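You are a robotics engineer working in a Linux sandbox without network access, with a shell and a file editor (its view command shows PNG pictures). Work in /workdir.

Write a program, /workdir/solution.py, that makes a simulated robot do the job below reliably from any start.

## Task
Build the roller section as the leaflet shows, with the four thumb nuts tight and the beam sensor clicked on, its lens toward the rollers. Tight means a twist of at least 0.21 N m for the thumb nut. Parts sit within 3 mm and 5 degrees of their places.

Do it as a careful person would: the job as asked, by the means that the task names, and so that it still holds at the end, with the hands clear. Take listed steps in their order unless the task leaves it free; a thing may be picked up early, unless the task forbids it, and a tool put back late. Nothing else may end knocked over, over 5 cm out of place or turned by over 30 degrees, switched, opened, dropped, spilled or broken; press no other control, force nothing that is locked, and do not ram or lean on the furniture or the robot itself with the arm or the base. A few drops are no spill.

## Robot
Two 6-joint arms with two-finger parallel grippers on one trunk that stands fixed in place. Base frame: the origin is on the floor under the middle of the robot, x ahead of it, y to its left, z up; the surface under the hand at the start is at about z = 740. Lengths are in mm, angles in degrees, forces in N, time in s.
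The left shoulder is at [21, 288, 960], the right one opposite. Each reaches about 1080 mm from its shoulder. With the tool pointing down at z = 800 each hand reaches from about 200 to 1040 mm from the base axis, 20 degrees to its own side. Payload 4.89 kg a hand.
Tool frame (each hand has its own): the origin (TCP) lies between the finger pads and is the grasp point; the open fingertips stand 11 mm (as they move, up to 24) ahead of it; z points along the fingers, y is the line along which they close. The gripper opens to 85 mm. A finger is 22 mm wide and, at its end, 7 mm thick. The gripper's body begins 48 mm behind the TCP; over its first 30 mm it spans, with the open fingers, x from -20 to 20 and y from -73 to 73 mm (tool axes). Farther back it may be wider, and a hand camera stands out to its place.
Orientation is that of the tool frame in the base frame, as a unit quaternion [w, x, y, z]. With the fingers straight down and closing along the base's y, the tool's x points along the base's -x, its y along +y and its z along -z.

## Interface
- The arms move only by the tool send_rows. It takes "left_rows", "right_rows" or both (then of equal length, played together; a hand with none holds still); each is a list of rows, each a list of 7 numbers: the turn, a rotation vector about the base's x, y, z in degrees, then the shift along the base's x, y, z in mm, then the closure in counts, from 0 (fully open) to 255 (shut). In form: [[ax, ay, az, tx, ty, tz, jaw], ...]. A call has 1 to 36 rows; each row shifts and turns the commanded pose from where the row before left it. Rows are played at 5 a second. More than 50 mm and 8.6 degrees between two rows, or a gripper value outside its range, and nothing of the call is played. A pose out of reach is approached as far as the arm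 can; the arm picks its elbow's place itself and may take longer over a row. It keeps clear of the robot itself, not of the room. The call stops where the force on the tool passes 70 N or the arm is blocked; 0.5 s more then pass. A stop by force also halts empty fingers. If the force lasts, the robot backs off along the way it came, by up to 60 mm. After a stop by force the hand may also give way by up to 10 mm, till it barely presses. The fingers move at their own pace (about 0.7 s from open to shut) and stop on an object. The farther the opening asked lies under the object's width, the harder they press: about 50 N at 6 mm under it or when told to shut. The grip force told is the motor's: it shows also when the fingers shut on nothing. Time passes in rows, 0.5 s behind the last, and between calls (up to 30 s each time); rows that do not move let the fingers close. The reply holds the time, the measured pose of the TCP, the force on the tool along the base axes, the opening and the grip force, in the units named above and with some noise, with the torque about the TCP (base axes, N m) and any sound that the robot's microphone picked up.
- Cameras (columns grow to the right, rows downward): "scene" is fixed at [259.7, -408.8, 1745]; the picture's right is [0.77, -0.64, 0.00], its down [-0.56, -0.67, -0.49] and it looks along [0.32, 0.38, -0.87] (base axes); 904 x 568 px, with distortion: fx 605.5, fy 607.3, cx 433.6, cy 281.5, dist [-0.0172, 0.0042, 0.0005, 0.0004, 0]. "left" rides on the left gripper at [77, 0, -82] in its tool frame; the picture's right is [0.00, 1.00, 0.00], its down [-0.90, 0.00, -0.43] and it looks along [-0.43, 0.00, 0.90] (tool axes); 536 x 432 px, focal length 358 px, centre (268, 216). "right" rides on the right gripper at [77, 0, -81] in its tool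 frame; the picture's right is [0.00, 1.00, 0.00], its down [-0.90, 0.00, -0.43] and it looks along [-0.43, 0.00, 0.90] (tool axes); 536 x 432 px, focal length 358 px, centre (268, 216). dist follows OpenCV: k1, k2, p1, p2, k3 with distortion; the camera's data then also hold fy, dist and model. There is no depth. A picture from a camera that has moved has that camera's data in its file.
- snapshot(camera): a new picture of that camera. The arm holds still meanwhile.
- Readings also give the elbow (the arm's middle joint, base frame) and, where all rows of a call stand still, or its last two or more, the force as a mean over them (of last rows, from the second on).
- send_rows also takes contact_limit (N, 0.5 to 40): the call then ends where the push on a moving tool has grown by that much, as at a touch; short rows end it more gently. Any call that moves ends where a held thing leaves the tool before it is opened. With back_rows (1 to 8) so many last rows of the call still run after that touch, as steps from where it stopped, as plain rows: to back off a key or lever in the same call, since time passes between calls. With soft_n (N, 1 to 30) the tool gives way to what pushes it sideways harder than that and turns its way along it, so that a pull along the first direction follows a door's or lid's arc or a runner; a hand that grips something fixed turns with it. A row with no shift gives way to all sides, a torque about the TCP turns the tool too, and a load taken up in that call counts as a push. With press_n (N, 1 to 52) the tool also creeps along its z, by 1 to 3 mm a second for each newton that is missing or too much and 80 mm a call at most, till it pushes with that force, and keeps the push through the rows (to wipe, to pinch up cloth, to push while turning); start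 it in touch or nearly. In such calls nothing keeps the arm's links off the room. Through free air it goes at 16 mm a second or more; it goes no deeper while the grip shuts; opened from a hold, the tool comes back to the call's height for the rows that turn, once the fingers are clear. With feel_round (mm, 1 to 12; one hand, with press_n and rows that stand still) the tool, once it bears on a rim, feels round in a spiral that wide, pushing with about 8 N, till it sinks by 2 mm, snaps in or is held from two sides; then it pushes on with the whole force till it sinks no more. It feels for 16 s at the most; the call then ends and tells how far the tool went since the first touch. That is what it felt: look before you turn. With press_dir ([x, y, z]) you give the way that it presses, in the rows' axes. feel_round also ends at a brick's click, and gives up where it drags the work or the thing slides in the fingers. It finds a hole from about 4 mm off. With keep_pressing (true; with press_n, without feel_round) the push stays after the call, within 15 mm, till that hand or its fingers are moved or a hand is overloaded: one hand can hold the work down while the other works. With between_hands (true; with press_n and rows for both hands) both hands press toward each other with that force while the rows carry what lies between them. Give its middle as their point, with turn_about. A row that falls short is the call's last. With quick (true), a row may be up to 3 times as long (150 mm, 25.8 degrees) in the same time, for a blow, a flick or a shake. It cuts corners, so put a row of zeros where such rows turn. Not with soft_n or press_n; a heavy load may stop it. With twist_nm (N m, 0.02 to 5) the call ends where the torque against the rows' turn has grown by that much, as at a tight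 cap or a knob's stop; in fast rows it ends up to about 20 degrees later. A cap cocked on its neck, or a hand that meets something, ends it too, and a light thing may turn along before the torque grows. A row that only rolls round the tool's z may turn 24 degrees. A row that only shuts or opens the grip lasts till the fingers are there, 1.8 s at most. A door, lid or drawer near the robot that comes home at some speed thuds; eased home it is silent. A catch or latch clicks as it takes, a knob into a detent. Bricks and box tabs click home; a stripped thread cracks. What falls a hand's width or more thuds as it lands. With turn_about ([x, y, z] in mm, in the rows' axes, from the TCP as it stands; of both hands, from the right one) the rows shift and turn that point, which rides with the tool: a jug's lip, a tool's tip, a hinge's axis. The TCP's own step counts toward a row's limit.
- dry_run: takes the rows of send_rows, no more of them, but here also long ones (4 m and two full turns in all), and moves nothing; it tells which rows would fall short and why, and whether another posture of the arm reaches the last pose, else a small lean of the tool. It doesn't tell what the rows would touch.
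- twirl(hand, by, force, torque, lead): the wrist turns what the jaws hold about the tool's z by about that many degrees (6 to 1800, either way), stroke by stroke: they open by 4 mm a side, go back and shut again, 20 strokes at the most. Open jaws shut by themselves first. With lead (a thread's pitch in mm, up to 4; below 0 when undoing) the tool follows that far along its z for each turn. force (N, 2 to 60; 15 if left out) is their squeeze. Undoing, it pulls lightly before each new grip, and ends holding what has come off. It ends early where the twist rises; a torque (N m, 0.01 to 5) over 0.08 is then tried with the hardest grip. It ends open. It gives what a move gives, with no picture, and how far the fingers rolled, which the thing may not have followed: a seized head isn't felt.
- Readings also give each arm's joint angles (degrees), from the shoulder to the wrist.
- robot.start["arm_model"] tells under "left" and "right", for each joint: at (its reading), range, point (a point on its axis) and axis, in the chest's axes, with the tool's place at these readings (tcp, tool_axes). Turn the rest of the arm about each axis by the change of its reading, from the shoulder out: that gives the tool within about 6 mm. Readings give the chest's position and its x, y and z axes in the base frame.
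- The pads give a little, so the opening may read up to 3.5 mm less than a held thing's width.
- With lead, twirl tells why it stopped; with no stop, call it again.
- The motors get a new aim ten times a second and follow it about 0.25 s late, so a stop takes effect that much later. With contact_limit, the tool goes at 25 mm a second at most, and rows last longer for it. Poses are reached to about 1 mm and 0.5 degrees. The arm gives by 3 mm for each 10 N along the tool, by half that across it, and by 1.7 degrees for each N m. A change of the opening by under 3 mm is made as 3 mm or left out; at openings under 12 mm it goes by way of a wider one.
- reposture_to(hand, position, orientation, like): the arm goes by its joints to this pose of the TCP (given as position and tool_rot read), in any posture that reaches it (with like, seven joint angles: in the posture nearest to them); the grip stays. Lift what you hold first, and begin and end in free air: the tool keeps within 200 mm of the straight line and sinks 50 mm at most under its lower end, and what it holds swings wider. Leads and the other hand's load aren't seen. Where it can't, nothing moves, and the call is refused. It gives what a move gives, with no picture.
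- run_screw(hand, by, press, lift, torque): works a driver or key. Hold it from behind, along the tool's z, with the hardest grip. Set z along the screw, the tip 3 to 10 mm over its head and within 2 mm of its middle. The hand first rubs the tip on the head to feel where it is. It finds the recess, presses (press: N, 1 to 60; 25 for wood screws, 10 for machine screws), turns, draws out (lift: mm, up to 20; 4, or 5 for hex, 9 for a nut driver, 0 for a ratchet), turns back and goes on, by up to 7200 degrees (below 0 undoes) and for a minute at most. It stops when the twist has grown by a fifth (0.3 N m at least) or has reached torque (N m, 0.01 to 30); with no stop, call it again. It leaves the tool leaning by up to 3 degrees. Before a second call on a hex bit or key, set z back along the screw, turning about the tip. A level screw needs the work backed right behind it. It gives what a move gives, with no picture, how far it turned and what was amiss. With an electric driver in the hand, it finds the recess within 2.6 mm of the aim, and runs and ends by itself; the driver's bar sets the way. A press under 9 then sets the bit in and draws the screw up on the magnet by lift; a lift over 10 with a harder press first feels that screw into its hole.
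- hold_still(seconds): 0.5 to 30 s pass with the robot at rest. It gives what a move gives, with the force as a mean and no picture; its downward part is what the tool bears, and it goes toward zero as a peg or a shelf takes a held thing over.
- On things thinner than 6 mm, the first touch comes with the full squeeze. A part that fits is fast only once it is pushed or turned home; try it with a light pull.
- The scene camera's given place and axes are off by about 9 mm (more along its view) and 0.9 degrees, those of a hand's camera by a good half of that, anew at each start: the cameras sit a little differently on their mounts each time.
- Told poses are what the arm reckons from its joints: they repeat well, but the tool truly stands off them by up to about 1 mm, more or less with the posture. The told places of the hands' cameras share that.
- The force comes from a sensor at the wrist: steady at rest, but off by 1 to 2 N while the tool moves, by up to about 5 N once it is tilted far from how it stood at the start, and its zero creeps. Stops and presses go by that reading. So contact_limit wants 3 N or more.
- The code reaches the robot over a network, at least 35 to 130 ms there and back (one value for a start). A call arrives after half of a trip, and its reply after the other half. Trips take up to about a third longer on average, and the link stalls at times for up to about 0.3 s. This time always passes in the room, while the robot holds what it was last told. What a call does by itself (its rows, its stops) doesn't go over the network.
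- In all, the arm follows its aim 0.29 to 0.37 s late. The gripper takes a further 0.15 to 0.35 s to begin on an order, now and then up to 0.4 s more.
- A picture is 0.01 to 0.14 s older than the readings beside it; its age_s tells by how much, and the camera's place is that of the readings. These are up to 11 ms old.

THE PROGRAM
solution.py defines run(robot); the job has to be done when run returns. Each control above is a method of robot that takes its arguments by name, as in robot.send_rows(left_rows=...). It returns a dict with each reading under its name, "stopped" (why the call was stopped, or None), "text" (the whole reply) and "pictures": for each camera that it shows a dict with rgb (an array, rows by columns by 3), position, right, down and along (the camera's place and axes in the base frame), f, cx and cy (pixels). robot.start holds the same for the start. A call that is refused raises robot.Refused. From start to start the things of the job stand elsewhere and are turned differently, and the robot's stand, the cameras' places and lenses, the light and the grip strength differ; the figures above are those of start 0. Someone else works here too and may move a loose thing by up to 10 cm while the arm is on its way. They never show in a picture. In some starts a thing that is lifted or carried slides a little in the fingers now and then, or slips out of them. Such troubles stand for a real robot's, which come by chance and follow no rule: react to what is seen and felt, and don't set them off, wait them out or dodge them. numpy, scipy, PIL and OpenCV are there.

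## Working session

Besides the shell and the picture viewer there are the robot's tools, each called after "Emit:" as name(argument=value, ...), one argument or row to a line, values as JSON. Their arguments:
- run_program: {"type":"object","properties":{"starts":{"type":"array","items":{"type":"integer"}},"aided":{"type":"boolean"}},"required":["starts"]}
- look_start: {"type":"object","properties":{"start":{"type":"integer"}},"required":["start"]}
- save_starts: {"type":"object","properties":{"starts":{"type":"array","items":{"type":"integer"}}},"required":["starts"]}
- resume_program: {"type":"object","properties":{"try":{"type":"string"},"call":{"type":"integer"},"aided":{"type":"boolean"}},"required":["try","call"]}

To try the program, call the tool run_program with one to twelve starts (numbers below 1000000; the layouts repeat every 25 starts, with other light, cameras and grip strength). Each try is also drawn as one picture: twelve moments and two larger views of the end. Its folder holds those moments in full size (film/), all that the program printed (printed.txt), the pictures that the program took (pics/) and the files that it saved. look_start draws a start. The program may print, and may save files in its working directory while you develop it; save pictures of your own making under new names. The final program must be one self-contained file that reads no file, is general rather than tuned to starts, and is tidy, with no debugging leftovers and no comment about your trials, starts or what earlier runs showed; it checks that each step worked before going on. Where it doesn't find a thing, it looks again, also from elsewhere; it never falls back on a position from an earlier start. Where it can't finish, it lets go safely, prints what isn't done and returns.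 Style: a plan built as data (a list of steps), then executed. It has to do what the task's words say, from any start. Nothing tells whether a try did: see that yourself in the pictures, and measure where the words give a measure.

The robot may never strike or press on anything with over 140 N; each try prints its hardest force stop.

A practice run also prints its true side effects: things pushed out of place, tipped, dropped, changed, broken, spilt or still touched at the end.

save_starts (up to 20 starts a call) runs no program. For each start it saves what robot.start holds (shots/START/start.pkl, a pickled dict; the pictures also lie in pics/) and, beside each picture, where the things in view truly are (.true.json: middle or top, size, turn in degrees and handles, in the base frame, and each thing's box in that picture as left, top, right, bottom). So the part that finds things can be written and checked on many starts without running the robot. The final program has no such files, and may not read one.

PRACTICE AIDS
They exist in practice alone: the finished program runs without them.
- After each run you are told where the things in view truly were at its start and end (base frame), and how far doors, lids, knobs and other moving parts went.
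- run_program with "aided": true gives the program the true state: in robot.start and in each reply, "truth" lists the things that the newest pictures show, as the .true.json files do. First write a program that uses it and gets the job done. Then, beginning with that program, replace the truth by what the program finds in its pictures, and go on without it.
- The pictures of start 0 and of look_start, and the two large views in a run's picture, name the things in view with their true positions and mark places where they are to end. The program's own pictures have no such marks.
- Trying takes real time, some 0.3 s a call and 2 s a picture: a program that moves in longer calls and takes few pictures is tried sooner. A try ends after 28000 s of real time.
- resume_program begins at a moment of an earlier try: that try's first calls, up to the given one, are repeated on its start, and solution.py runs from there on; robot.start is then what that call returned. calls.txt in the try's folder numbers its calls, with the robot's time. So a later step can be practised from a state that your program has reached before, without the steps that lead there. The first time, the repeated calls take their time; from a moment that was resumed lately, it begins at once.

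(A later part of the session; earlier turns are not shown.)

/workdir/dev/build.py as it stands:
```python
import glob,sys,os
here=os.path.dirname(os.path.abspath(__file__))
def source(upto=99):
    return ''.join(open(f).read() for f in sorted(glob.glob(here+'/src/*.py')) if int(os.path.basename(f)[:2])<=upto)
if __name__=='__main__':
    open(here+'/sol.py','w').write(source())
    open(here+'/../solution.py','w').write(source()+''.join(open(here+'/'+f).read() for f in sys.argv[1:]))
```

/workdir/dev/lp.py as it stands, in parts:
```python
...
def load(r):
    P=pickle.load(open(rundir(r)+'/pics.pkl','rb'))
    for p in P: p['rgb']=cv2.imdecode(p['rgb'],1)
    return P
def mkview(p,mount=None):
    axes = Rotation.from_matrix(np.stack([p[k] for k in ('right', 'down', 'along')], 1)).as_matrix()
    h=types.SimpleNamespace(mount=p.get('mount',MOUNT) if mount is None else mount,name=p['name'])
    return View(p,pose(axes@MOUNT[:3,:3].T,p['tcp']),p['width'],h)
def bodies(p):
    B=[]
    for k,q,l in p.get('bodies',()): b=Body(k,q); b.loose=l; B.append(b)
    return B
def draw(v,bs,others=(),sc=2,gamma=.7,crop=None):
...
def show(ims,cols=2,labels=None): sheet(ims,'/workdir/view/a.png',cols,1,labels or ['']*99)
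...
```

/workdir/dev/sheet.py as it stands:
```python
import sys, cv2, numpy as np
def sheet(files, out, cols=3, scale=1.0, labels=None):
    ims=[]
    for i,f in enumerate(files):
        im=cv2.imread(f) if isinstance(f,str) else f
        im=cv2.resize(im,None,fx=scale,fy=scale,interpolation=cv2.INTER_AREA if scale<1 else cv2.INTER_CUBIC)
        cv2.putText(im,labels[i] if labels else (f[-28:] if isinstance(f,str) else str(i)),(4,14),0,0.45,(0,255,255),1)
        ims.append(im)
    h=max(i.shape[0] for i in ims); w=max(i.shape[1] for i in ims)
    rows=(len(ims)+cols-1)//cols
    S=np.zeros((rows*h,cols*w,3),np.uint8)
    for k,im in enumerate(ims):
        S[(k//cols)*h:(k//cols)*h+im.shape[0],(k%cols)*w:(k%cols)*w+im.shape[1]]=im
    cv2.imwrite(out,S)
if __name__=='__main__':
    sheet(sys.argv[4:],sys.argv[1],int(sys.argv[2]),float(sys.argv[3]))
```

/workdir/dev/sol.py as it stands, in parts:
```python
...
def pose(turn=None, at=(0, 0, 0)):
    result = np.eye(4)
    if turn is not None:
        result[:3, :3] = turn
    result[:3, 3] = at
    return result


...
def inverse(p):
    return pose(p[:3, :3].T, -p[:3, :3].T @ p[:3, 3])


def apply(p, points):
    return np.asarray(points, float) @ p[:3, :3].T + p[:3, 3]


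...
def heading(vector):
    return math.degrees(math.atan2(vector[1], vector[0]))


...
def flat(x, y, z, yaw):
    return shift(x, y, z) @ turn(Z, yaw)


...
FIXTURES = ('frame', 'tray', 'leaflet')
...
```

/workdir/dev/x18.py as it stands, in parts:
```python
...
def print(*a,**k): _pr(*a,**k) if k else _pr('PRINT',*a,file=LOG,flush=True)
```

Emit:
run_program(
  starts=[29,30,32,33,35,37,41,44],
  aided=true,
)

```text
start 29: the program ran to its end; ended at 1403 s after 711 calls; force stops 0; side effects: none; picture: runs/034_start29/film.png
truly, at the start (base frame, mm): roller frame middle [749.0, -91.0, 787.0], turned -97.0 degrees; lane roller middle [690.0, 227.0, 764.0], turned -88.0 degrees; lane roller middle [594.0, 367.0, 752.0], turned -178.0 degrees; lane roller middle [898.0, 243.0, 752.0], turned -55.0 degrees; lane roller middle [634.0, 226.0, 764.0], turned -88.0 degrees; lane roller middle [693.0, -420.0, 764.0], turned -89.0 degrees; brake roller middle [749.0, -419.0, 764.0], turned -89.0 degrees; lane roller middle [875.0, -414.0, 755.0], turned 168.0 degrees; lane roller middle [548.0, -282.0, 760.0], turned 94.0 degrees; keeper bar middle [561.0, 80.0, 744.0], turned -88.0 degrees; guide rail middle [483.0, 117.0, 754.0], turned -89.0 degrees; keeper bar middle [556.0, -297.0, 744.0], turned -84.0 degrees; guide rail middle [478.0, -260.0, 754.0], turned 97.0 degrees; end stop middle [934.0, -261.0, 768.0], turned 165.0 degrees; thumb nut middle [633.0, 418.0, 748.0], turned 89.0 degrees; thumb nut middle [535.0, 284.0, 748.0], turned -82.0 degrees
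truly, at the end (base frame, mm): roller frame middle [749.0, -91.0, 787.0], turned -96.0 degrees; lane roller middle [760.0, 14.0, 776.0], turned -7.0 degrees; lane roller middle [732.0, -237.0, 776.0], turned 173.0 degrees; lane roller middle [737.0, -195.0, 776.0], turned -7.0 degrees; lane roller middle [766.0, 55.0, 776.0], turned -6.0 degrees; lane roller middle [747.0, -111.0, 776.0], turned -6.0 degrees; brake roller middle [741.0, -154.0, 776.0], turned -6.0 degrees; lane roller middle [756.0, -28.0, 776.0], turned 174.0 degrees; lane roller middle [751.0, -70.0, 776.0], turned 174.0 degrees; keeper bar middle [665.0, -81.0, 790.0], turned -96.0 degrees; guide rail middle [664.0, -81.0, 808.0], turned -97.0 degrees; keeper bar middle [833.0, -101.0, 790.0], turned 83.0 degrees; guide rail middle [833.0, -100.0, 808.0], turned -97.0 degrees; end stop middle [729.0, -264.0, 784.0], turned 84.0 degrees; thumb nut middle [679.0, 44.0, 830.0], turned 34.0 degrees; thumb nut middle [847.0, 25.0, 830.0], turned -96.0 degrees
lane roller in slot 3: the right hand was stopped on its way: stopped in row 4 (right hand): the held thing left the tool; the commanded pose is now the measured one
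lane roller in slot 7: the left hand was stopped on its way: stopped in row 4 (left hand): the held thing left the tool; the commanded pose is now the measured one
The roller section is built.

start 30: the program ran to its end; ended at 1855 s after 842 calls; force stops 0; side effects: none; picture: runs/034_start30/film.png
truly, at the start (base frame, mm): roller frame middle [788.0, 68.0, 787.0], turned -88.0 degrees; lane roller middle [859.0, 407.0, 764.0], turned -96.0 degrees; lane roller middle [915.0, 401.0, 764.0], turned -96.0 degrees; lane roller middle [1040.0, 462.0, 755.0], turned 8.0 degrees; lane roller middle [581.0, 390.0, 752.0], turned 92.0 degrees; lane roller middle [764.0, -281.0, 764.0], turned -93.0 degrees; brake roller middle [630.0, -367.0, 752.0], turned -99.0 degrees; lane roller middle [876.0, -287.0, 764.0], turned -93.0 degrees; lane roller middle [575.0, -88.0, 752.0], turned -92.0 degrees; keeper bar middle [631.0, 238.0, 744.0], turned -91.0 degrees; guide rail middle [556.0, 289.0, 754.0], turned -90.0 degrees; keeper bar middle [627.0, -102.0, 744.0], turned -86.0 degrees; guide rail middle [555.0, -74.0, 754.0], turned -92.0 degrees; end stop middle [937.0, -222.0, 768.0], turned 4.0 degrees; thumb nut middle [619.0, 542.0, 748.0], turned 141.0 degrees; thumb nut middle [741.0, 554.0, 748.0], turned 78.0 degrees
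truly, at the end (base frame, mm): roller frame middle [788.0, 68.0, 787.0], turned -88.0 degrees; lane roller middle [784.0, 215.0, 776.0], turned -178.0 degrees; lane roller middle [785.0, 173.0, 776.0], turned -178.0 degrees; lane roller middle [789.0, 47.0, 776.0], turned 2.0 degrees; lane roller middle [792.0, -37.0, 776.0], turned 2.0 degrees; lane roller middle [786.0, 131.0, 776.0], turned -178.0 degrees; brake roller middle [790.0, 5.0, 776.0], turned -178.0 degrees; lane roller middle [788.0, 89.0, 776.0], turned -178.0 degrees; lane roller middle [793.0, -79.0, 776.0], turned -178.0 degrees; keeper bar middle [873.0, 70.0, 790.0], turned 92.0 degrees; guide rail middle [873.0, 71.0, 808.0], turned 92.0 degrees; keeper bar middle [704.0, 65.0, 790.0], turned -88.0 degrees; guide rail middle [703.0, 65.0, 808.0], turned 92.0 degrees; end stop middle [792.0, -106.0, 784.0], turned -88.0 degrees; thumb nut middle [700.0, 191.0, 830.0], turned 93.0 degrees; thumb nut middle [869.0, 197.0, 830.0], turned 47.0 degrees
lane roller in slot 2: the lane roller is not between the fingers
lane roller in slot 4: the right hand was stopped on its way: stopped in row 5 (right hand): the held thing left the tool; the commanded pose is now the measured one
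lane roller in slot 7: the guide rail is not between the fingers
lane roller in slot 8: the lane roller is not where it was
far keeper bar: the fingers do not get round the keeper bar
The roller section is built.

start 32: the program ran to its end; ended at 1672 s after 793 calls; force stops 0; side effects: none; picture: runs/034_start32/film.png
truly, at the start (base frame, mm): roller frame middle [864.0, 21.0, 787.0], turned -85.0 degrees; lane roller middle [849.0, 331.0, 764.0], turned -92.0 degrees; lane roller middle [1053.0, 363.0, 752.0], turned -93.0 degrees; lane roller middle [961.0, 328.0, 764.0], turned -92.0 degrees; lane roller middle [793.0, 332.0, 764.0], turned -92.0 degrees; lane roller middle [890.0, -305.0, 764.0], turned -85.0 degrees; brake roller middle [945.0, -300.0, 764.0], turned -85.0 degrees; lane roller middle [1086.0, -325.0, 752.0], turned -37.0 degrees; lane roller middle [682.0, -243.0, 752.0], turned -88.0 degrees; keeper bar middle [714.0, 221.0, 744.0], turned -90.0 degrees; guide rail middle [681.0, 250.0, 754.0], turned -91.0 degrees; keeper bar middle [730.0, -155.0, 744.0], turned -90.0 degrees; guide rail middle [633.0, -174.0, 754.0], turned 88.0 degrees; end stop middle [1049.0, -32.0, 768.0], turned -150.0 degrees; thumb nut middle [918.0, 511.0, 748.0], turned -108.0 degrees; thumb nut middle [739.0, 501.0, 748.0], turned 124.0 degrees
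truly, at the end (base frame, mm): roller frame middle [864.0, 20.0, 787.0], turned -85.0 degrees; lane roller middle [852.0, 167.0, 776.0], turned -175.0 degrees; lane roller middle [876.0, -126.0, 776.0], turned 5.0 degrees; lane roller middle [859.0, 84.0, 776.0], turned 5.0 degrees; lane roller middle [855.0, 125.0, 776.0], turned -175.0 degrees; lane roller middle [866.0, 0.0, 776.0], turned 5.0 degrees; brake roller middle [869.0, -42.0, 776.0], turned -175.0 degrees; lane roller middle [873.0, -85.0, 776.0], turned 5.0 degrees; lane roller middle [862.0, 42.0, 776.0], turned -175.0 degrees; keeper bar middle [780.0, 13.0, 790.0], turned 95.0 degrees; guide rail middle [948.0, 27.0, 808.0], turned -85.0 degrees; keeper bar middle [948.0, 27.0, 790.0], turned -85.0 degrees; guide rail middle [779.0, 14.0, 808.0], turned 95.0 degrees; end stop middle [878.0, -153.0, 784.0], turned 95.0 degrees; thumb nut middle [938.0, 153.0, 830.0], turned -133.0 degrees; thumb nut middle [769.0, 139.0, 830.0], turned 95.0 degrees
The roller section is built.

start 33: the program ran to its end; ended at 1405 s after 710 calls; force stops 0; side effects: none; picture: runs/034_start33/film.png
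truly, at the start (base frame, mm): roller frame middle [776.0, 39.0, 787.0], turned -91.0 degrees; lane roller middle [747.0, 345.0, 764.0], turned -90.0 degrees; lane roller middle [803.0, 345.0, 764.0], turned -90.0 degrees; lane roller middle [934.0, 356.0, 755.0], turned 6.0 degrees; lane roller middle [737.0, 492.0, 752.0], turned -2.0 degrees; lane roller middle [755.0, -289.0, 764.0], turned -90.0 degrees; brake roller middle [811.0, -289.0, 764.0], turned -90.0 degrees; lane roller middle [980.0, -265.0, 752.0], turned 100.0 degrees; lane roller middle [658.0, -77.0, 752.0], turned -84.0 degrees; keeper bar middle [628.0, 198.0, 744.0], turned 88.0 degrees; guide rail middle [578.0, 190.0, 754.0], turned -90.0 degrees; keeper bar middle [620.0, -201.0, 744.0], turned -91.0 degrees; guide rail middle [570.0, -155.0, 754.0], turned -90.0 degrees; end stop middle [919.0, -44.0, 768.0], turned -2.0 degrees; thumb nut middle [616.0, 414.0, 748.0], turned 20.0 degrees; thumb nut middle [534.0, 169.0, 748.0], turned 167.0 degrees
truly, at the end (base frame, mm): roller frame middle [776.0, 39.0, 787.0], turned -91.0 degrees; lane roller middle [777.0, 60.0, 776.0], turned 179.0 degrees; lane roller middle [777.0, 102.0, 776.0], turned 179.0 degrees; lane roller middle [778.0, 144.0, 776.0], turned -1.0 degrees; lane roller middle [779.0, 186.0, 776.0], turned -1.0 degrees; lane roller middle [776.0, 18.0, 776.0], turned -1.0 degrees; brake roller middle [775.0, -24.0, 776.0], turned -1.0 degrees; lane roller middle [774.0, -66.0, 776.0], turned 179.0 degrees; lane roller middle [773.0, -108.0, 776.0], turned -1.0 degrees; keeper bar middle [860.0, 37.0, 790.0], turned 89.0 degrees; guide rail middle [861.0, 38.0, 808.0], turned -91.0 degrees; keeper bar middle [692.0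, 41.0, 790.0], turned -91.0 degrees; guide rail middle [691.0, 41.0, 808.0], turned -91.0 degrees; end stop middle [773.0, -135.0, 784.0], turned 89.0 degrees; thumb nut middle [863.0, 163.0, 830.0], turned 2.0 degrees; thumb nut middle [694.0, 167.0, 830.0], turned 133.0 degrees
far guide rail: the fingers do not get round the guide rail
beam sensor: the left hand was stopped on its way: stopped in row 19 (left hand): the held thing left the tool; the commanded pose is now the measured one
The roller section is built.

start 35: the program ran to its end; ended at 1401 s after 669 calls; force stops 0; side effects: none; picture: runs/034_start35/film.png
truly, at the start (base frame, mm): roller frame middle [725.0, -25.0, 787.0], turned -90.0 degrees; lane roller middle [693.0, 296.0, 764.0], turned -88.0 degrees; lane roller middle [749.0, 298.0, 764.0], turned -88.0 degrees; lane roller middle [867.0, 328.0, 755.0], turned -177.0 degrees; lane roller middle [637.0, 294.0, 764.0], turned -88.0 degrees; lane roller middle [620.0, -199.0, 752.0], turned -90.0 degrees; brake roller middle [759.0, -333.0, 764.0], turned -91.0 degrees; lane roller middle [889.0, -315.0, 755.0], turned -30.0 degrees; lane roller middle [647.0, -332.0, 764.0], turned -91.0 degrees; keeper bar middle [576.0, 152.0, 744.0], turned -93.0 degrees; guide rail middle [498.0, 163.0, 754.0], turned -97.0 degrees; keeper bar middle [591.0, -228.0, 744.0], turned -86.0 degrees; guide rail middle [511.0, -183.0, 754.0], turned -78.0 degrees; end stop middle [876.0, -98.0, 768.0], turned 2.0 degrees; thumb nut middle [804.0, 456.0, 748.0], turned 57.0 degrees; thumb nut middle [570.0, 400.0, 748.0], turned -9.0 degrees
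truly, at the end (base frame, mm): roller frame middle [725.0, -25.0, 787.0], turned -90.0 degrees; lane roller middle [725.0, 38.0, 776.0], turned 0.0 degrees; lane roller middle [725.0, -130.0, 776.0], turned 0.0 degrees; lane roller middle [725.0, 81.0, 776.0], turned 180.0 degrees; lane roller middle [725.0, 122.0, 776.0], turned 0.0 degrees; lane roller middle [725.0, -172.0, 776.0], turned -180.0 degrees; brake roller middle [725.0, -88.0, 776.0], turned 0.0 degrees; lane roller middle [725.0, -4.0, 776.0], turned 0.0 degrees; lane roller middle [725.0, -45.0, 776.0], turned 0.0 degrees; keeper bar middle [641.0, -25.0, 790.0], turned -90.0 degrees; guide rail middle [641.0, -25.0, 808.0], turned -90.0 degrees; keeper bar middle [810.0, -25.0, 790.0], turned -90.0 degrees; guide rail middle [809.0, -25.0, 808.0], turned -90.0 degrees; end stop middle [725.0, -199.0, 784.0], turned -90.0 degrees; thumb nut middle [641.0, 101.0, 830.0], turned -4.0 degrees; thumb nut middle [810.0, 101.0, 830.0], turned -45.0 degrees
The roller section is built.

start 37: the program ran to its end; ended at 1308 s after 664 calls; force stops 0; side effects: none; picture: runs/034_start37/film.png
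truly, at the start (base frame, mm): roller frame middle [725.0, 25.0, 787.0], turned -90.0 degrees; lane roller middle [593.0, 293.0, 759.0], turned 15.0 degrees; lane roller middle [753.0, 345.0, 764.0], turned -90.0 degrees; lane roller middle [890.0, 401.0, 755.0], turned 4.0 degrees; lane roller middle [895.0, 147.0, 752.0], turned 87.0 degrees; lane roller middle [697.0, -295.0, 764.0], turned -90.0 degrees; brake roller middle [691.0, -432.0, 752.0], turned 14.0 degrees; lane roller middle [867.0, -370.0, 752.0], turned -81.0 degrees; lane roller middle [611.0, -185.0, 752.0], turned -88.0 degrees; keeper bar middle [531.0, 219.0, 744.0], turned -96.0 degrees; guide rail middle [467.0, 176.0, 754.0], turned 93.0 degrees; keeper bar middle [569.0, -132.0, 744.0], turned -88.0 degrees; guide rail middle [521.0, -141.0, 754.0], turned -86.0 degrees; end stop middle [881.0, -54.0, 768.0], turned 3.0 degrees; thumb nut middle [622.0, 542.0, 748.0], turned -106.0 degrees; thumb nut middle [488.0, 410.0, 748.0], turned -172.0 degrees
truly, at the end (base frame, mm): roller frame middle [725.0, 25.0, 787.0], turned -90.0 degrees; lane roller middle [725.0, 130.0, 776.0], turned 0.0 degrees; lane roller middle [725.0, 172.0, 776.0], turned -180.0 degrees; lane roller middle [725.0, 46.0, 776.0], turned 0.0 degrees; lane roller middle [725.0, 88.0, 776.0], turned -180.0 degrees; lane roller middle [726.0, 4.0, 776.0], turned -180.0 degrees; brake roller middle [725.0, -38.0, 776.0], turned 0.0 degrees; lane roller middle [725.0, -80.0, 776.0], turned 0.0 degrees; lane roller middle [726.0, -122.0, 776.0], turned 0.0 degrees; keeper bar middle [641.0, 25.0, 790.0], turned -90.0 degrees; guide rail middle [809.0, 25.0, 808.0], turned 90.0 degrees; keeper bar middle [810.0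, 26.0, 790.0], turned -90.0 degrees; guide rail middle [640.0, 24.0, 808.0], turned -90.0 degrees; end stop middle [726.0, -149.0, 784.0], turned -90.0 degrees; thumb nut middle [640.0, 151.0, 830.0], turned -180.0 degrees; thumb nut middle [809.0, 151.0, 830.0], turned 130.0 degrees
lane roller in slot 8: the right hand was stopped on its way: stopped in row 11 (right hand): the held thing left the tool; the commanded pose is now the measured one
The roller section is built.

start 41: the program ran to its end; ended at 2151 s after 1091 calls; force stops 0; side effects: none; picture: runs/034_start41/film.png
truly, at the start (base frame, mm): roller frame middle [880.0, 79.0, 787.0], turned -89.0 degrees; lane roller middle [864.0, 451.0, 764.0], turned -100.0 degrees; lane roller middle [920.0, 442.0, 764.0], turned -100.0 degrees; lane roller middle [1044.0, 374.0, 755.0], turned -28.0 degrees; lane roller middle [742.0, 375.0, 752.0], turned -97.0 degrees; lane roller middle [847.0, -245.0, 764.0], turned -90.0 degrees; brake roller middle [1037.0, -279.0, 752.0], turned 68.0 degrees; lane roller middle [959.0, -245.0, 764.0], turned -90.0 degrees; lane roller middle [736.0, -225.0, 760.0], turned -71.0 degrees; keeper bar middle [701.0, 163.0, 744.0], turned 90.0 degrees; guide rail middle [657.0, 310.0, 754.0], turned -86.0 degrees; keeper bar middle [741.0, -138.0, 744.0], turned -93.0 degrees; guide rail middle [670.0, -105.0, 754.0], turned -90.0 degrees; end stop middle [1048.0, 22.0, 768.0], turned 152.0 degrees; thumb nut middle [646.0, 582.0, 748.0], turned 66.0 degrees; thumb nut middle [722.0, 525.0, 748.0], turned -48.0 degrees
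truly, at the end (base frame, mm): roller frame middle [881.0, 79.0, 787.0], turned -89.0 degrees; lane roller middle [878.0, 226.0, 776.0], turned -179.0 degrees; lane roller middle [880.0, 142.0, 776.0], turned -179.0 degrees; lane roller middle [884.0, -69.0, 776.0], turned 1.0 degrees; lane roller middle [879.0, 184.0, 776.0], turned -179.0 degrees; lane roller middle [881.0, 58.0, 776.0], turned -179.0 degrees; brake roller middle [881.0, 15.0, 776.0], turned 1.0 degrees; lane roller middle [882.0, -27.0, 776.0], turned -179.0 degrees; lane roller middle [881.0, 100.0, 776.0], turned 1.0 degrees; keeper bar middle [965.0, 80.0, 790.0], turned -89.0 degrees; guide rail middle [965.0, 79.0, 808.0], turned -89.0 degrees; keeper bar middle [796.0, 78.0, 790.0], turned -89.0 degrees; guide rail middle [796.0, 78.0, 808.0], turned -89.0 degrees; end stop middle [883.0, -95.0, 784.0], turned 91.0 degrees; thumb nut middle [794.0, 203.0, 830.0], turned -1.0 degrees; thumb nut middle [963.0, 206.0, 830.0], turned -87.0 degrees
near keeper bar: the keeper bar does not go into its place
near left thumb nut: the fingers do not get round the thumb nut
The roller section is built.

start 44: the program ran to its end; ended at 1399 s after 718 calls; force stops 0; side effects: none; picture: runs/034_start44/film.png
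truly, at the start (base frame, mm): roller frame middle [822.0, 132.0, 787.0], turned -90.0 degrees; lane roller middle [955.0, 502.0, 752.0], turned 85.0 degrees; lane roller middle [665.0, 592.0, 752.0], turned -92.0 degrees; lane roller middle [909.0, 445.0, 764.0], turned -90.0 degrees; lane roller middle [708.0, 310.0, 752.0], turned 87.0 degrees; lane roller middle [803.0, -213.0, 764.0], turned -108.0 degrees; brake roller middle [857.0, -230.0, 764.0], turned -108.0 degrees; lane roller middle [952.0, -252.0, 755.0], turned -138.0 degrees; lane roller middle [750.0, -195.0, 764.0], turned -108.0 degrees; keeper bar middle [665.0, 290.0, 744.0], turned -91.0 degrees; guide rail middle [593.0, 292.0, 754.0], turned -87.0 degrees; keeper bar middle [680.0, -55.0, 744.0], turned -90.0 degrees; guide rail middle [646.0, -78.0, 754.0], turned 91.0 degrees; end stop middle [986.0, 81.0, 768.0], turned 16.0 degrees; thumb nut middle [617.0, 515.0, 748.0], turned 176.0 degrees; thumb nut middle [788.0, 578.0, 748.0], turned 71.0 degrees
truly, at the end (base frame, mm): roller frame middle [822.0, 132.0, 787.0], turned -90.0 degrees; lane roller middle [822.0, 195.0, 776.0], turned 0.0 degrees; lane roller middle [822.0, 280.0, 776.0], turned 180.0 degrees; lane roller middle [822.0, 237.0, 776.0], turned 180.0 degrees; lane roller middle [822.0, -15.0, 776.0], turned -180.0 degrees; lane roller middle [822.0, 112.0, 776.0], turned 180.0 degrees; brake roller middle [822.0, 69.0, 776.0], turned -180.0 degrees; lane roller middle [822.0, 27.0, 776.0], turned 180.0 degrees; lane roller middle [822.0, 154.0, 776.0], turned 180.0 degrees; keeper bar middle [907.0, 132.0, 790.0], turned 90.0 degrees; guide rail middle [906.0, 132.0, 808.0], turned -90.0 degrees; keeper bar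 middle [737.0, 132.0, 790.0], turned -90.0 degrees; guide rail middle [737.0, 132.0, 808.0], turned 90.0 degrees; end stop middle [821.0, -42.0, 784.0], turned 90.0 degrees; thumb nut middle [737.0, 258.0, 830.0], turned 136.0 degrees; thumb nut middle [906.0, 258.0, 830.0], turned 41.0 degrees
The roller section is built.
```

```bash
cd /workdir/dev; cat > endchk.py <<'E'
from lp import *
for run in sorted(glob.glob('/workdir/runs/%s*'%sys.argv[1])):
    P=pickle.load(open(run+'/pics.pkl','rb')); T={}
    for p in P[-10:]:
        for t in p['truth'] or []: T[(t['name'],tuple(np.round(np.array(t.get('middle') or t.get('top'))/5).astype(int)))]=t
    print(run[-11:],[(t['name'][:9],np.round(t.get('middle') or t.get('top')).astype(int).tolist(),round(t['turn'])) for k,t in T.items() if 'nut' in k[0] or 'sensor' in k[0]])
E
python3 - <<'E'
import pickle
P=pickle.load(open('/workdir/runs/034_start41/pics.pkl','rb'))
print(P[-1]['truth'][:2])
E
./lg 034_start41 | grep -n "PRINT" ; ./lg 034_start41 | awk '/STEP.*near keeper/{p=1} p' | head -120
```

```text
[{'name': 'roller frame', 'centre': [881.0, 79.0, 787.0], 'size': [380.0, 185.0, 95.0], 'yaw': -89.0, 'tilt': 0, 'foot_top_z': [740.0, 835.0]}, {'name': 'lane roller', 'centre': [878.0, 226.0, 776.0], 'size': [178.0, 25.0, 25.0], 'yaw': -179.0, 'tilt': 0, 'foot_top_z': [764.0, 788.0]}]
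STEP #225 near keeper bar
MOVE #225 t482 keeper bar [ 741. -139.  744.] -> [796.  77. 790.] seat right 67/12 roll-0 cost6 pk0.4 o32 pl2.0 o27
 sight keepe [-0.61 -0.26 -0.02 -0.   -0.   -0.14] 0.83
 settle 0.32 in 0
 lower 0.0 [-0.4  -0.01]
 inhand [ 0.   -0.02 -1.75 -0.    0.22 -0.09] 1.73 True
 frame [-0.94  0.92  0.08  0.    0.    0.04]
 settle 0.81 in 3
 lower 3.7 [6.8  0.02]
 DRAW BACK
 wiggle 1.3 -10 [-1.5   0.06]
 wiggle 1.3 -10 [-1.5   0.07]
 wiggle 1.3 -10 [-1.6   0.04]
 wiggle 1.3 -10 [-1.6   0.11]
 inhand [-0.16 -0.07 -2.16  0.    0.66 -0.1 ] 1.70 True
 frame [-0.11  0.14  0.03 -0.   -0.    0.01]
 settle 0.78 in 3
 lower 3.8 [6.6  0.06]
 DRAW BACK
 wiggle 1.3 -10 [-1.2   0.08]
 wiggle 1.3 -10 [-1.7   0.08]
 wiggle 1.3 -10 [-1.4  0.1]
 wiggle 1.3 -10 [-1.7  0.1]
 inhand [-0.22 -0.06 -2.73 -0.    1.17 -0.08] 1.68 True
 frame [-0.02 -0.11  0.02 -0.   -0.    0.01]
 settle 0.85 in 3
 lower 3.7 [8.8  0.08]
 DRAW BACK
 wiggle 1.3 -10 [-1.9   0.05]
 wiggle 1.3 -10 [-1.5   0.06]
 wiggle 1.3 -10 [-1.5   0.07]
 wiggle 1.3 -10 [-1.6   0.14]
 inhand [-0.32 -0.06 -3.04 -0.01  1.53 -0.06] 1.68 True
 frame [-0.15  0.15  0.02 -0.   -0.    0.  ]
 settle 0.85 in 4
 lower 3.9 [8.6  0.01]
 DRAW BACK
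 wiggle 1.3 -10 [-1.2   0.07]
 wiggle 1.3 -10 [-1.7   0.04]
 wiggle 1.3 -10 [-1.4   0.02]
 wiggle 1.3 -10 [-1.2   0.09]
 inhand [-0.4  -0.07 -3.92 -0.01  2.35 -0.08] 1.66 True
 frame [-0.03  0.14  0.03 -0.01 -0.    0.02]
 settle 0.88 in 3
 lower 3.8 [6.5  0.02]
 DRAW BACK
 wiggle 1.3 -10 [-1.4   0.09]
 wiggle 1.3 -10 [-1.3   0.05]
 wiggle 1.3 -10 [-1.3   0.03]
 wiggle 1.3 -10 [-1.2   0.08]
 inhand [-0.37 -0.07 -4.44 -0.02  2.64 -0.09] 1.65 True
 frame [-0.18 -0.17  0.01 -0.   -0.   -0.02]
 settle 0.67 in 2
 lower 3.9 [7.8  0.03]
 DRAW BACK
 wiggle 1.3 -10 [-1.3   0.03]
 wiggle 1.3 -10 [-0.9   0.02]
 wiggle 1.3 -10 [-1.2   0.04]
 wiggle 1.3 -10 [-1.3   0.03]
 SET DOWN
 inhand [-0.14 -0.07 -4.49 -0.02  2.8  -0.12] 1.69 True
 settle 0.33 in 0
 lower -0.8 [ 0.7  -0.15]
! carry the keeper bar does not go into its place
 anywhere keeper bar 10 | [ 776. -381.  744.] [ 0. -0.  1.] 0.86 6s
 anywhere keeper bar 14 | [ 776. -381.  744.] [ 0. -0.  1.] 0.87 6s
 orient 14 [0. 0. 0.] 0.43
FOUND #344 short [] frame [880.75  78.6  739.5 ] -89.01 low []
STEP #344 near keeper bar
MOVE #344 t730 keeper bar [ 776. -381.  744.] -> [796.  77. 789.] seat right 81/12 roll-1 cost7 pk0.1 o32 pl1.9 o27
 sight keepe [-0.43  0.25  0.01  0.   -0.   -0.01] 0.80
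 settle 1.03 in 0
 lower 0.1 [0.   0.02]
 inhand [ 0.78 -0.04 -1.44  0.02  0.37 -0.05] 1.70 True
 frame [ 0.13  0.59 -0.02 -0.    0.   -0.01]
 settle 0.46 in 2
 lower 0.4 [0.5  0.13]
 lower -0.3 [-0.7  -0.13]
 wiggle 2.0 6 [-1.1   0.09]
 wiggle 1.6 6 [-0.7  0.1]
 wiggle 1.2 6 [-0.6   0.06]
 lower -0.4 [4.4  0.07]
 lies keepe 1 True 0.79
STEP #365 far guide rail
MOVE #365 t779 guide rail [657. 310. 754.] -> [966.  80. 807.] seat left 37/40 roll-0 cost8 pk1.2 o32 pl2.3 o27
 sight guide [ 0.61 -0.13 -0.05  0.    0.    0.02] 0.72
 settle 0.41 in 0
 lower -0.5 [0.5  0.14]
 inhand [ 0.37  0.03 -0.05 -0.03  0.15 -0.09] 1.66 True
 frame [-0.05 -0.81  0.03  0.   -0.   -0.09]
 settle 0.69 in 4
 lower -0.0 [-0.1   0.05]
 lower -0.3 [-0.2  -0.04]
 wiggle 2.0 6 [-0.2   0.24]
 wiggle 1.6 6 [-0.5   0.14]
 wiggle 1.2 6 [-0.3   0.12]
 lower -0.1 [ 5.4  -0.14]
 lies guide 1 True 0.69
STEP #389 near guide rail
MOVE #389 t828 guide rail [ 671. -106.  754.] -> [796.  77. 807.] seat right 53/0 roll-0 cost3 pk0.3 o32 pl0.8 o27
 sight guide [-0.35  0.34  0.02  0.   -0.   -0.  ] 0.82
 settle 0.24 in 0
 lower -0.2 [-0.1   0.05]
 inhand [ 0.19  0.05  0.32 -0.03 -0.31  0.09] 1.81 True
 frame [ 0.44  0.73 -0.05  0.   -0.   -0.01]
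 settle 0.53 in 1
 lower 0.2 [0.   0.09]
 lower 0.5 [ 0.   -0.08]
 wiggle 2.0 6 [-0.2  -0.02]
 wiggle 1.6 6 [-0.1  0. ]
 wiggle 1.2 6 [-0.3   0.04]
 lower 0.3 [ 6.2  -0.08]
 lies guide 1 True 0.72
STEP #410 far left thumb nut
MOVE #410 t872 thumb nut [722. 525. 748.] -> [964. 205. 829.] seat left 0/10 roll-0 cost3 pk0.1 o42 pl0.7 o37
 sight thumb [-0.39 -0.01  0.02  0.    0.    2.27] 0.81
 settle 0.51 in 0
 lower 0.5 [0.1  0.07]
 inhand [ 0.1   0.03 -0.46 -0.    0.   -0.  ] 1.29 True
 frame [-0.32 -0.69  0.   -0.   -0.    0.07]
```

```bash
cd /workdir/dev; awk '/STEP #225/{p=1} p' /workdir/runs/034_start41/log.txt | sed -n 14,62p | cut -c1-200; grep -h "settle" /workdir/runs/034*/log.txt | awk '{print $2}' | sort -n | awk '{a[NR]=$1} END{print NR,a[int(NR*.5)],a[int(NR*.9)],a[int(NR*.99)]}'; grep -c "DRAW BACK" /workdir/runs/034*/log.txt
```

```text
  #234 r 4 [0. 0. 0. 0. 0. 0.]  -> [768.4, 4.6, 871.3] t 503.1 F [0.1, 0.0, -1.0] T [-0.04, 0.02, -0.01] w 16.0
  #235 snap 57 right
 inhand [ 0.   -0.02 -1.75 -0.    0.22 -0.09] 1.73 True
 frame [-0.94  0.92  0.08  0.    0.    0.04]
  #236 r 5 [-0.1  0.2  0.2 29.5  1.2  1.5]  -> [798.2, 5.7, 872.7] t 505.1 F [0.0, 0.5, -0.8] T [-0.13, -0.01, 0.0] w 16.0
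  #237 r 3 [ 0.   0.   0.  -0.6  0.2  0.1]  -> [798.2, 5.7, 873.2] t 506.4 F [-0.1, 0.9, -1.7] T [-0.16, -0.01, -0.01] w 16.0
  #238 r 3 [ 0.   0.   0.  -0.6  0.2 -0.4]  -> [797.0, 6.2, 872.4] t 507.7 F [-0.1, 0.1, -1.1] T [-0.06, -0.02, 0.0] w 16.0
  #239 r 3 [ 0.   0.   0.   0.6 -0.3  0.4]  -> [797.3, 5.7, 872.4] t 509.0 F [0.1, 0.5, -1.4] T [-0.09, 0.02, 0.0] w 16.0
 settle 0.81 in 3
  #240 r 7 [  0.    0.    0.    0.    0.  -13.6] {'contact_limit': 10} -> [797.2, 5.9, 862.5] t 511.1 F [-1.3, 0.0, 5.4] T [-0.11, 0.06, 0.03] w 16.0
 lower 3.7 [6.8  0.02]
 DRAW BACK
  #241 r 16 [ 0.  0.  0.  0.  0. 10.]  -> [797.8, 5.9, 869.9] t 515.1 F [0.0, 0.2, -1.5] T [-0.06, 0.0, -0.01] w 16.0
 wiggle 1.3 -10 [-1.5   0.06]
  #242 r 16 [ 0.  0.  0.  0.  0. 10.]  -> [797.2, 5.7, 880.0] t 519.0 F [-0.1, 0.3, -1.5] T [-0.07, -0.01, -0.02] w 16.0
 wiggle 1.3 -10 [-1.5   0.07]
  #243 r 16 [ 0.  0.  0.  0.  0. 10.]  -> [796.9, 5.8, 890.6] t 522.9 F [-0.6, 0.1, -1.6] T [-0.04, -0.08, -0.03] w 16.0
 wiggle 1.3 -10 [-1.6   0.04]
  #244 r 16 [ 0.  0.  0.  0.  0. 10.]  -> [796.8, 6.1, 901.2] t 526.8 F [0.0, 0.5, -1.6] T [-0.11, -0.01, -0.03] w 16.0
 wiggle 1.3 -10 [-1.6   0.11]
  #245 r 3 [  0.    0.    0.  -28.   -0.4   0. ]  -> [769.0, 5.4, 901.0] t 528.2 F [0.0, 0.5, -1.3] T [-0.1, 0.01, -0.02] w 16.0
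  #246 r 4 [0. 0. 0. 0. 0. 0.]  -> [769.1, 5.4, 901.0] t 529.7 F [0.1, 0.1, -1.5] T [-0.05, 0.01, -0.01] w 16.0
  #247 snap 58 right
 inhand [-0.16 -0.07 -2.16  0.    0.66 -0.1 ] 1.70 True
 frame [-0.11  0.14  0.03 -0.   -0.    0.01]
  #248 r 5 [  0.6   0.    0.2  28.9   0.5 -28.4]  -> [797.9, 6.2, 872.0] t 531.6 F [-0.2, 0.3, -1.3] T [-0.08, -0.04, -0.02] w 16.0
  #249 r 3 [ 0.   0.   0.   0.2 -0.3  0.6]  -> [797.9, 5.9, 873.1] t 532.9 F [-0.3, 0.3, -1.2] T [-0.08, -0.05, -0.02] w 16.0
  #250 r 3 [ 0.   0.   0.   0.2  0.  -0.5]  -> [798.1, 5.1, 872.7] t 534.3 F [-0.4, 0.5, -1.2] T [-0.1, -0.06, -0.02] w 16.0
  #251 r 3 [ 0.   0.   0.   0.   0.8 -0.1]  -> [798.5, 6.2, 872.4] t 535.6 F [-0.3, 0.6, -1.1] T [-0.12, -0.04, -0.02] w 16.0
 settle 0.78 in 3
  #252 r 7 [  0.    0.    0.    0.    0.  -13.8] {'contact_limit': 10} -> [798.5, 6.4, 862.4] t 537.7 F [-1.0, 0.5, 5.5] T [-0.18, 0.02, -0.02] w 16.0
 lower 3.8 [6.6  0.06]
 DRAW BACK
  #253 r 16 [ 0.  0.  0.  0.  0. 10.]  -> [798.2, 6.7, 869.4] t 541.6 F [-0.1, 0.2, -1.2] T [-0.08, -0.02, -0.03] w 16.0
 wiggle 1.3 -10 [-1.2   0.08]
  #254 r 16 [ 0.  0.  0.  0.  0. 10.]  -> [797.9, 6.5, 880.0] t 545.5 F [-0.4, 0.3, -1.7] T [-0.08, -0.05, -0.02] w 16.0
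 wiggle 1.3 -10 [-1.7   0.08]
  #255 r 16 [ 0.  0.  0.  0.  0. 10.]  -> [797.2, 6.6, 890.4] t 549.5 F [-0.3, 0.4, -1.4] T [-0.1, -0.05, -0.03] w 16.0
 wiggle 1.3 -10 [-1.4  0.1]
  #256 r 16 [ 0.  0.  0.  0.  0. 10.]  -> [797.5, 6.6, 900.6] t 553.4 F [0.0, 0.6, -1.7] T [-0.1, -0.01, -0.02] w 16.0
 wiggle 1.3 -10 [-1.7  0.1]
  #257 r 3 [  0.    0.    0.  -28.   -0.4   0. ]  -> [768.9, 6.2, 900.3] t 554.7 F [0.4, 0.4, -1.1] T [-0.09, 0.05, 0.0] w 16.0
  #258 r 4 [0. 0. 0. 0. 0. 0.]  -> [769.0, 6.2, 900.3] t 556.3 F [0.1, 0.3, -1.6] T [-0.07, 0.01, -0.01] w 16.0
  #259 snap 59 right
 inhand [-0.22 -0.06 -2.73 -0.    1.17 -0.08] 1.68 True
 frame [-0.02 -0.11  0.02 -0.   -0.    0.01]
  #260 r 5 [  0.6   0.2  -0.2  29.6  -0.5 -27.7]  -> [798.9, 5.0, 872.6] t 558.2 F [-0.1, 0.5, -1.2] T [-0.11, -0.02, -0.02] w 16.0
  #261 r 3 [ 0.   0.   0.   0.   0.6 -0. ]  -> [798.6, 5.9, 872.6] t 559.5 F [0.0, 0.3, -1.1] T [-0.09, 0.0, -0.01] w 16.0
  #262 r 3 [ 0.   0.   0.   0.3 -0.3 -0. ]  -> [799.8, 6.2, 872.8] t 560.8 F [-0.2, 0.6, -1.4] T [-0.12, -0.04, -0.03] w 16.0
340 0.47 0.74 1.07
/workdir/runs/034_start29/log.txt:0
/workdir/runs/034_start30/log.txt:0
/workdir/runs/034_start32/log.txt:0
/workdir/runs/034_start33/log.txt:0
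/workdir/runs/034_start35/log.txt:0
/workdir/runs/034_start37/log.txt:0
/workdir/runs/034_start41/log.txt:7
/workdir/runs/034_start44/log.txt:0
```

```bash
cd /workdir/dev; cat > endchk.py <<'E'
from lp import *
for run in sorted(glob.glob('/workdir/runs/%s*'%sys.argv[1])):
    P=pickle.load(open(run+'/pics.pkl','rb')); T={}
    for p in P[-10:]:
        for t in p['truth'] or []: T[(t['name'],tuple(np.round(np.array(t['centre'])/5).astype(int)))]=t
    f=[t for k,t in T.items() if 'frame' in k[0]][0]; F=flat(*f['centre'][:2],740,f['yaw'])
    print(run[-11:],[(t['name'][:5],np.round(apply(inverse(F),t['centre'])).astype(int).tolist(),round((t['yaw']-f['yaw'])%360) if 'sens' in k[0] else t['tilt']) for k,t in T.items() if 'nut' in k[0] or 'sensor' in k[0]])
E
python3 endchk.py 034; ./lg 034_start30 | grep -B14 -A8 "is not between\|not where\|get round" | cut -c1-170 | head -150
```

```text
034_start29 [('thumb', [-127, -84, 90], 0), ('thumb', [-126, 85, 90], 0), ('thumb', [125, -85, 90], 0)]
034_start30 [('thumb', [-126, -84, 90], 0), ('thumb', [-126, 85, 90], 0)]
034_start32 [('thumb', [-126, 85, 90], 0), ('thumb', [-127, -84, 90], 0)]
034_start33 [('thumb', [-125, 85, 90], 0), ('thumb', [-127, -84, 90], 0)]
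034_start35 [('thumb', [-126, -84, 90], 0), ('thumb', [-126, 85, 90], 0)]
034_start37 [('thumb', [-126, -85, 90], 0), ('thumb', [-126, 84, 90], 0)]
034_start41 [('thumb', [-125, -85, 90], 0), ('thumb', [-126, 84, 90], 0)]
034_start44 [('thumb', [-126, -85, 90], 0), ('thumb', [-126, 84, 90], 0)]
 sight lane  [ 0.62 -0.42 -0.37  0.    0.11 -0.04] 0.59
 settle 0.73 in 0
 lower -0.5 [-0.5  -0.01]
 inhand [-0.27 -0.08  1.33  0.   -0.58  0.39] 1.53 True
 frame [ 0.48  0.07  0.01  0.   -0.01 -0.01]
 settle 0.60 in 0
 lower 0.1 [-0.4   0.08]
 lower 0.7 [ 1.1  -0.28]
 lies lane  1 True 0.61
STEP #52 lane roller in slot 2
MOVE #52 t116 lane roller [915. 400. 764.] -> [785. 173. 776.] seat left 30/0 roll-0 cost5 pk0.3 o41 pl2.9 o32
 sight lane  [ 0.44  0.13 -1.15 -0.   -0.17 -0.04] 0.60
 settle 0.06 in 0
 lower -0.3 [ 0.1  -0.04]
! carry the lane roller is not between the fingers
 anywhere lane roller 10 | [915. 399. 764.] [-0.  0.  1.] 0.60 | [ 755. -295.  794.] [-0.1 -0.   1. ] 0.28 10s
 anywhere lane roller 14 | [915. 399. 764.] [0. 0. 1.] 0.65 | [ 755. -295.  794.] [-0.1 -0.   1. ] 0.28 10s
 orient 14 [0. 0. 0.] 0.30
FOUND #90 short [] frame [788.41  68.09 739.92] -88.13 low []
STEP #90 lane roller in slot 2
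MOVE #90 t194 lane roller [915. 399. 764.] -> [785. 173. 776.] seat left 20/0 roll0 cost5 pk0.3 o41 pl3.3 o35
 sight lane  [ 0.19  0.36 -0.49 -0.    0.05 -0.06] 0.61
 settle 0.46 in 0
--
 inhand [-0.81 -0.22 -0.07 -0.    0.11 -0.03] 1.48 True
 frame [ 0.45 -0.04  0.09  0.   -0.02  0.08]
 settle 0.37 in 0
 lower -0.3 [ 0.1  -0.12]
 lower 0.6 [6.6  0.36]
 lies lane  1 True 0.76
STEP #191 lane roller in slot 7
MOVE #191 t438 guide rail [556. 289. 754.] -> [720. 640. 754.] STAGE up [-0.  0.  1.] [0. 0. 1.] left 53/0 roll0 cost13 pk0.4 o32 pl0.1 o27
 sight guide [-0.04  0.11  0.04 -0.   -0.   -0.01] 0.81
 settle 0.37 in 0
 lower -0.4 [ 0.3  -0.05]
 inhand [ 0.42 -0.09 -0.    0.06 -0.13  0.09] 1.78 True
 settle 0.30 in 0
 lower 13.1 [1.9  0.01]
! carry the guide rail is not between the fingers
 anywhere guide rail 10 | [721. 641. 754.] [-0.  0.  1.] 0.74 | [553. -70. 784.] [ 0.1 -1.  -0.1] 0.30 6s
 anywhere guide rail 14 | [721. 640. 754.] [ 0. -0.  1.] 0.83 | [553. -70. 784.] [ 0.1 -1.  -0.1] 0.30 7s
 orient 14 [0. 0. 0.] 0.30
FOUND #234 short [] frame [788.41  67.89 739.87] -88.17 low []
STEP #234 lane roller in slot 7
MOVE #234 t549 lane roller [580. 390. 753.] -> [792. -37. 776.] seat left 20/0 roll-0 cost3 pk0.3 o41 pl0.7 o36
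 sight lane  [-0.18 -0.28 -0.97  0.    0.62 -0.46] 0.62
 settle 0.39 in 0
--
 settle 0.77 in 0
 lower 0.2 [ 0.9  -0.08]
 lower 0.6 [6.3  0.09]
 lies lane  1 True 0.63
STEP #249 lane roller in slot 8
MOVE #249 t587 guide rail [555. -74. 754.] -> [ 685. -540.  754.] STAGE up [-0. -0.  1.] [0. 0. 1.] right 80/12 roll11 cost20 pk4.3 o36 pl0.2 o27
 sight guide [ 0.29  0.15 -0.09 -0.01 -0.03 -0.05] 0.84
 settle 0.46 in 1
 lower 0.2 [0.3  0.03]
 inhand [ 0.96  0.14 -0.37 -0.09 -0.32  0.09] 1.85 True
 settle 0.43 in 0
 lower -0.4 [1.8  0.14]
MOVE #264 t648 lane roller [576. -88. 752.] -> [793. -80. 776.] seat right 20/0 roll-0 cost5 pk0.3 o41 pl2.9 o32
 sight lane  [ 1.02  0.11 -0.01 -0.   -0.42  0.44] 0.24
! carry the lane roller is not where it was
 anywhere lane roller 10 | [581. -88. 752.] [0. 0. 1.] 0.55 | [778. 181. 806.] [-0.1 -0.   1. ] 0.25 11s
 anywhere lane roller 14 | [581. -88. 753.] [-0. -0.  1.] 0.64 | [779. 219. 807.] [-0.1 -0.   1. ] 0.25 12s
 orient 14 [0. 0. 0.] 0.30
FOUND #306 short [] frame [788.62  67.88 739.72] -88.16 low []
STEP #306 lane roller in slot 8
MOVE #306 t739 lane roller [581. -88. 753.] -> [793. -79. 776.] seat right 20/0 roll0 cost5 pk0.3 o41 pl3.4 o35
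 sight lane  [ 0.07  0.36 -0.01 -0.    0.02 -0.01] 0.62
 settle 0.59 in 0
--
 lower -0.8 [ 0.1  -0.01]
 inhand [-0.44 -0.03  0.25 -0.    0.89 -0.  ] 1.51 True
 frame [-0.04 -0.16  0.17 -0.01 -0.   -0.04]
 settle 0.36 in 0
 lower -0.3 [0.2  0.01]
 lower 0.1 [ 2.2  -0.15]
 lies brake 1 True 0.67
 orient 10 [0. 0. 0.] 0.08
FOUND #359 short [] frame [788.65  68.03 739.53] -88.15 low []
STEP #359 far keeper bar
MOVE #359 t854 keeper bar [631. 237. 744.] -> [873.  71. 790.] seat left 67/12 roll0 cost6 pk0.5 o32 pl1.6 o27
 sight keepe [ 0.19 -0.21  0.01  0.   -0.    0.03] 0.77
 settle 0.63 in 0
 lower 0.2 [-0.1  -0.09]
! carry the fingers do not get round the keeper bar
 anywhere keeper bar 10 | [568. 259. 748.] [-0.  -0.3  1. ] 0.76 | [1012.   37.  748.] [-0.1  0.9  0.5] 0.34 4s
 anywhere keeper bar 14 | [568. 260. 744.] [-0.  0.  1.] 0.85 | [1012.   37.  748.] [-0.1  0.9  0.5] 0.34 6s
 orient 14 [0. 0. 0.] 0.30
FOUND #398 short [] frame [788.41  68.15 739.67] -88.12 low []
STEP #398 far keeper bar
MOVE #398 t928 keeper bar [568. 260. 744.] -> [873.  71. 790.] seat left 67/12 roll0 cost6 pk0.5 o32 pl1.6 o27
 sight keepe [-0.32  0.11  0.01 -0.    0.    0.01] 0.79
 settle 0.10 in 0
```

```bash
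cd /workdir/dev; cat > t1.py <<'E'
from lp import *
P=load('/workdir/runs/034_start41')
ims=[]
for i in (57,58):
    p=P[i]; v=mkview(p); B=bodies(P[i+1])
    seats=[b for b in B[1:] if not b.loose and b.kind not in FIXTURES]
    k=[b for b in B if b.kind=='keeper bar' and b.loose][0]
    print([ (t['name'],t['centre'],t['yaw'],t['tilt']) for t in p['truth'] if t['name'] in('keeper bar','roller frame')],k.at,heading(k.pose[:3,0]),B[0].at,heading(B[0].pose[:3,0]))
    ims.append(draw(v,[B[0],k],seats+[k],1.6))
show(ims,2)
E
python3 t1.py; awk '/STEP #344/{p=1} p' /workdir/runs/034_start41/log.txt | sed -n 14,26p | cut -c1-170
```

```text
[('roller frame', [880.0, 79.0, 787.0], -89.0, 0), ('keeper bar', [965.0, 80.0, 790.0], -89.0, 0), ('keeper bar', [767.0, 78.0, 849.0], -89.0, 1)] [767.53  76.76 846.77] 90.6836809794081 [881.09  79.34 739.96] -89.06087598913803
[('roller frame', [880.0, 79.0, 787.0], -89.0, 0), ('keeper bar', [965.0, 80.0, 790.0], -89.0, 0), ('keeper bar', [768.0, 79.0, 877.0], -89.0, 0)] [768.2   77.27 875.67] 90.66673758592404 [881.23  79.45 739.99] -89.05264661682193
  #353 snap 79 right
 inhand [ 0.78 -0.04 -1.44  0.02  0.37 -0.05] 1.70 True
 frame [ 0.13  0.59 -0.02 -0.    0.   -0.01]
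  #354 r 5 [ 0.6  0.2  0.1 28.1  0.8  0.6]  -> [797.7, -9.1, 871.4] t 756.0 F [-0.2, -0.2, -0.4] T [-0.04, -0.03, -0.02] w 16.0
  #355 r 3 [-0.3 -0.3  0.   0.7 -0.7  0.3]  -> [798.6, -10.3, 871.5] t 757.3 F [0.3, -0.1, -0.8] T [-0.04, 0.05, -0.02] w 16.0
  #356 r 3 [ 0.   0.   0.  -0.4  0.5  0.2]  -> [798.2, -9.4, 871.7] t 758.6 F [0.2, 0.0, -0.5] T [-0.06, 0.03, 0.0] w 16.0
 settle 0.46 in 2
  #357 r 7 [  0.   0.   0.   0.   0. -14.] {'contact_limit': 10} -> [798.5, -10.0, 858.1] t 760.8 F [0.7, -2.2, 0.0] T [-0.19, -0.01, 0.0] w 16.0
 lower 0.4 [0.5  0.13]
  #358 r 3 [ 0.   0.   0.   0.   0.  -6.4] {'contact_limit': 10} -> [798.0, -10.0, 851.4] t 762.1 F [-0.1, -0.3, -0.7] T [-0.06, -0.01, -0.01] w 16.0
 lower -0.3 [-0.7  -0.13]
  #359 r 16 [ 0.  0.  0. -0.  0. -6.]  -> [798.2, -10.3, 844.9] t 766.0 F [0.0, -2.2, -1.1] T [-0.09, -0.01, -0.02] w 16.0
 wiggle 2.0 6 [-1.1   0.09]
```

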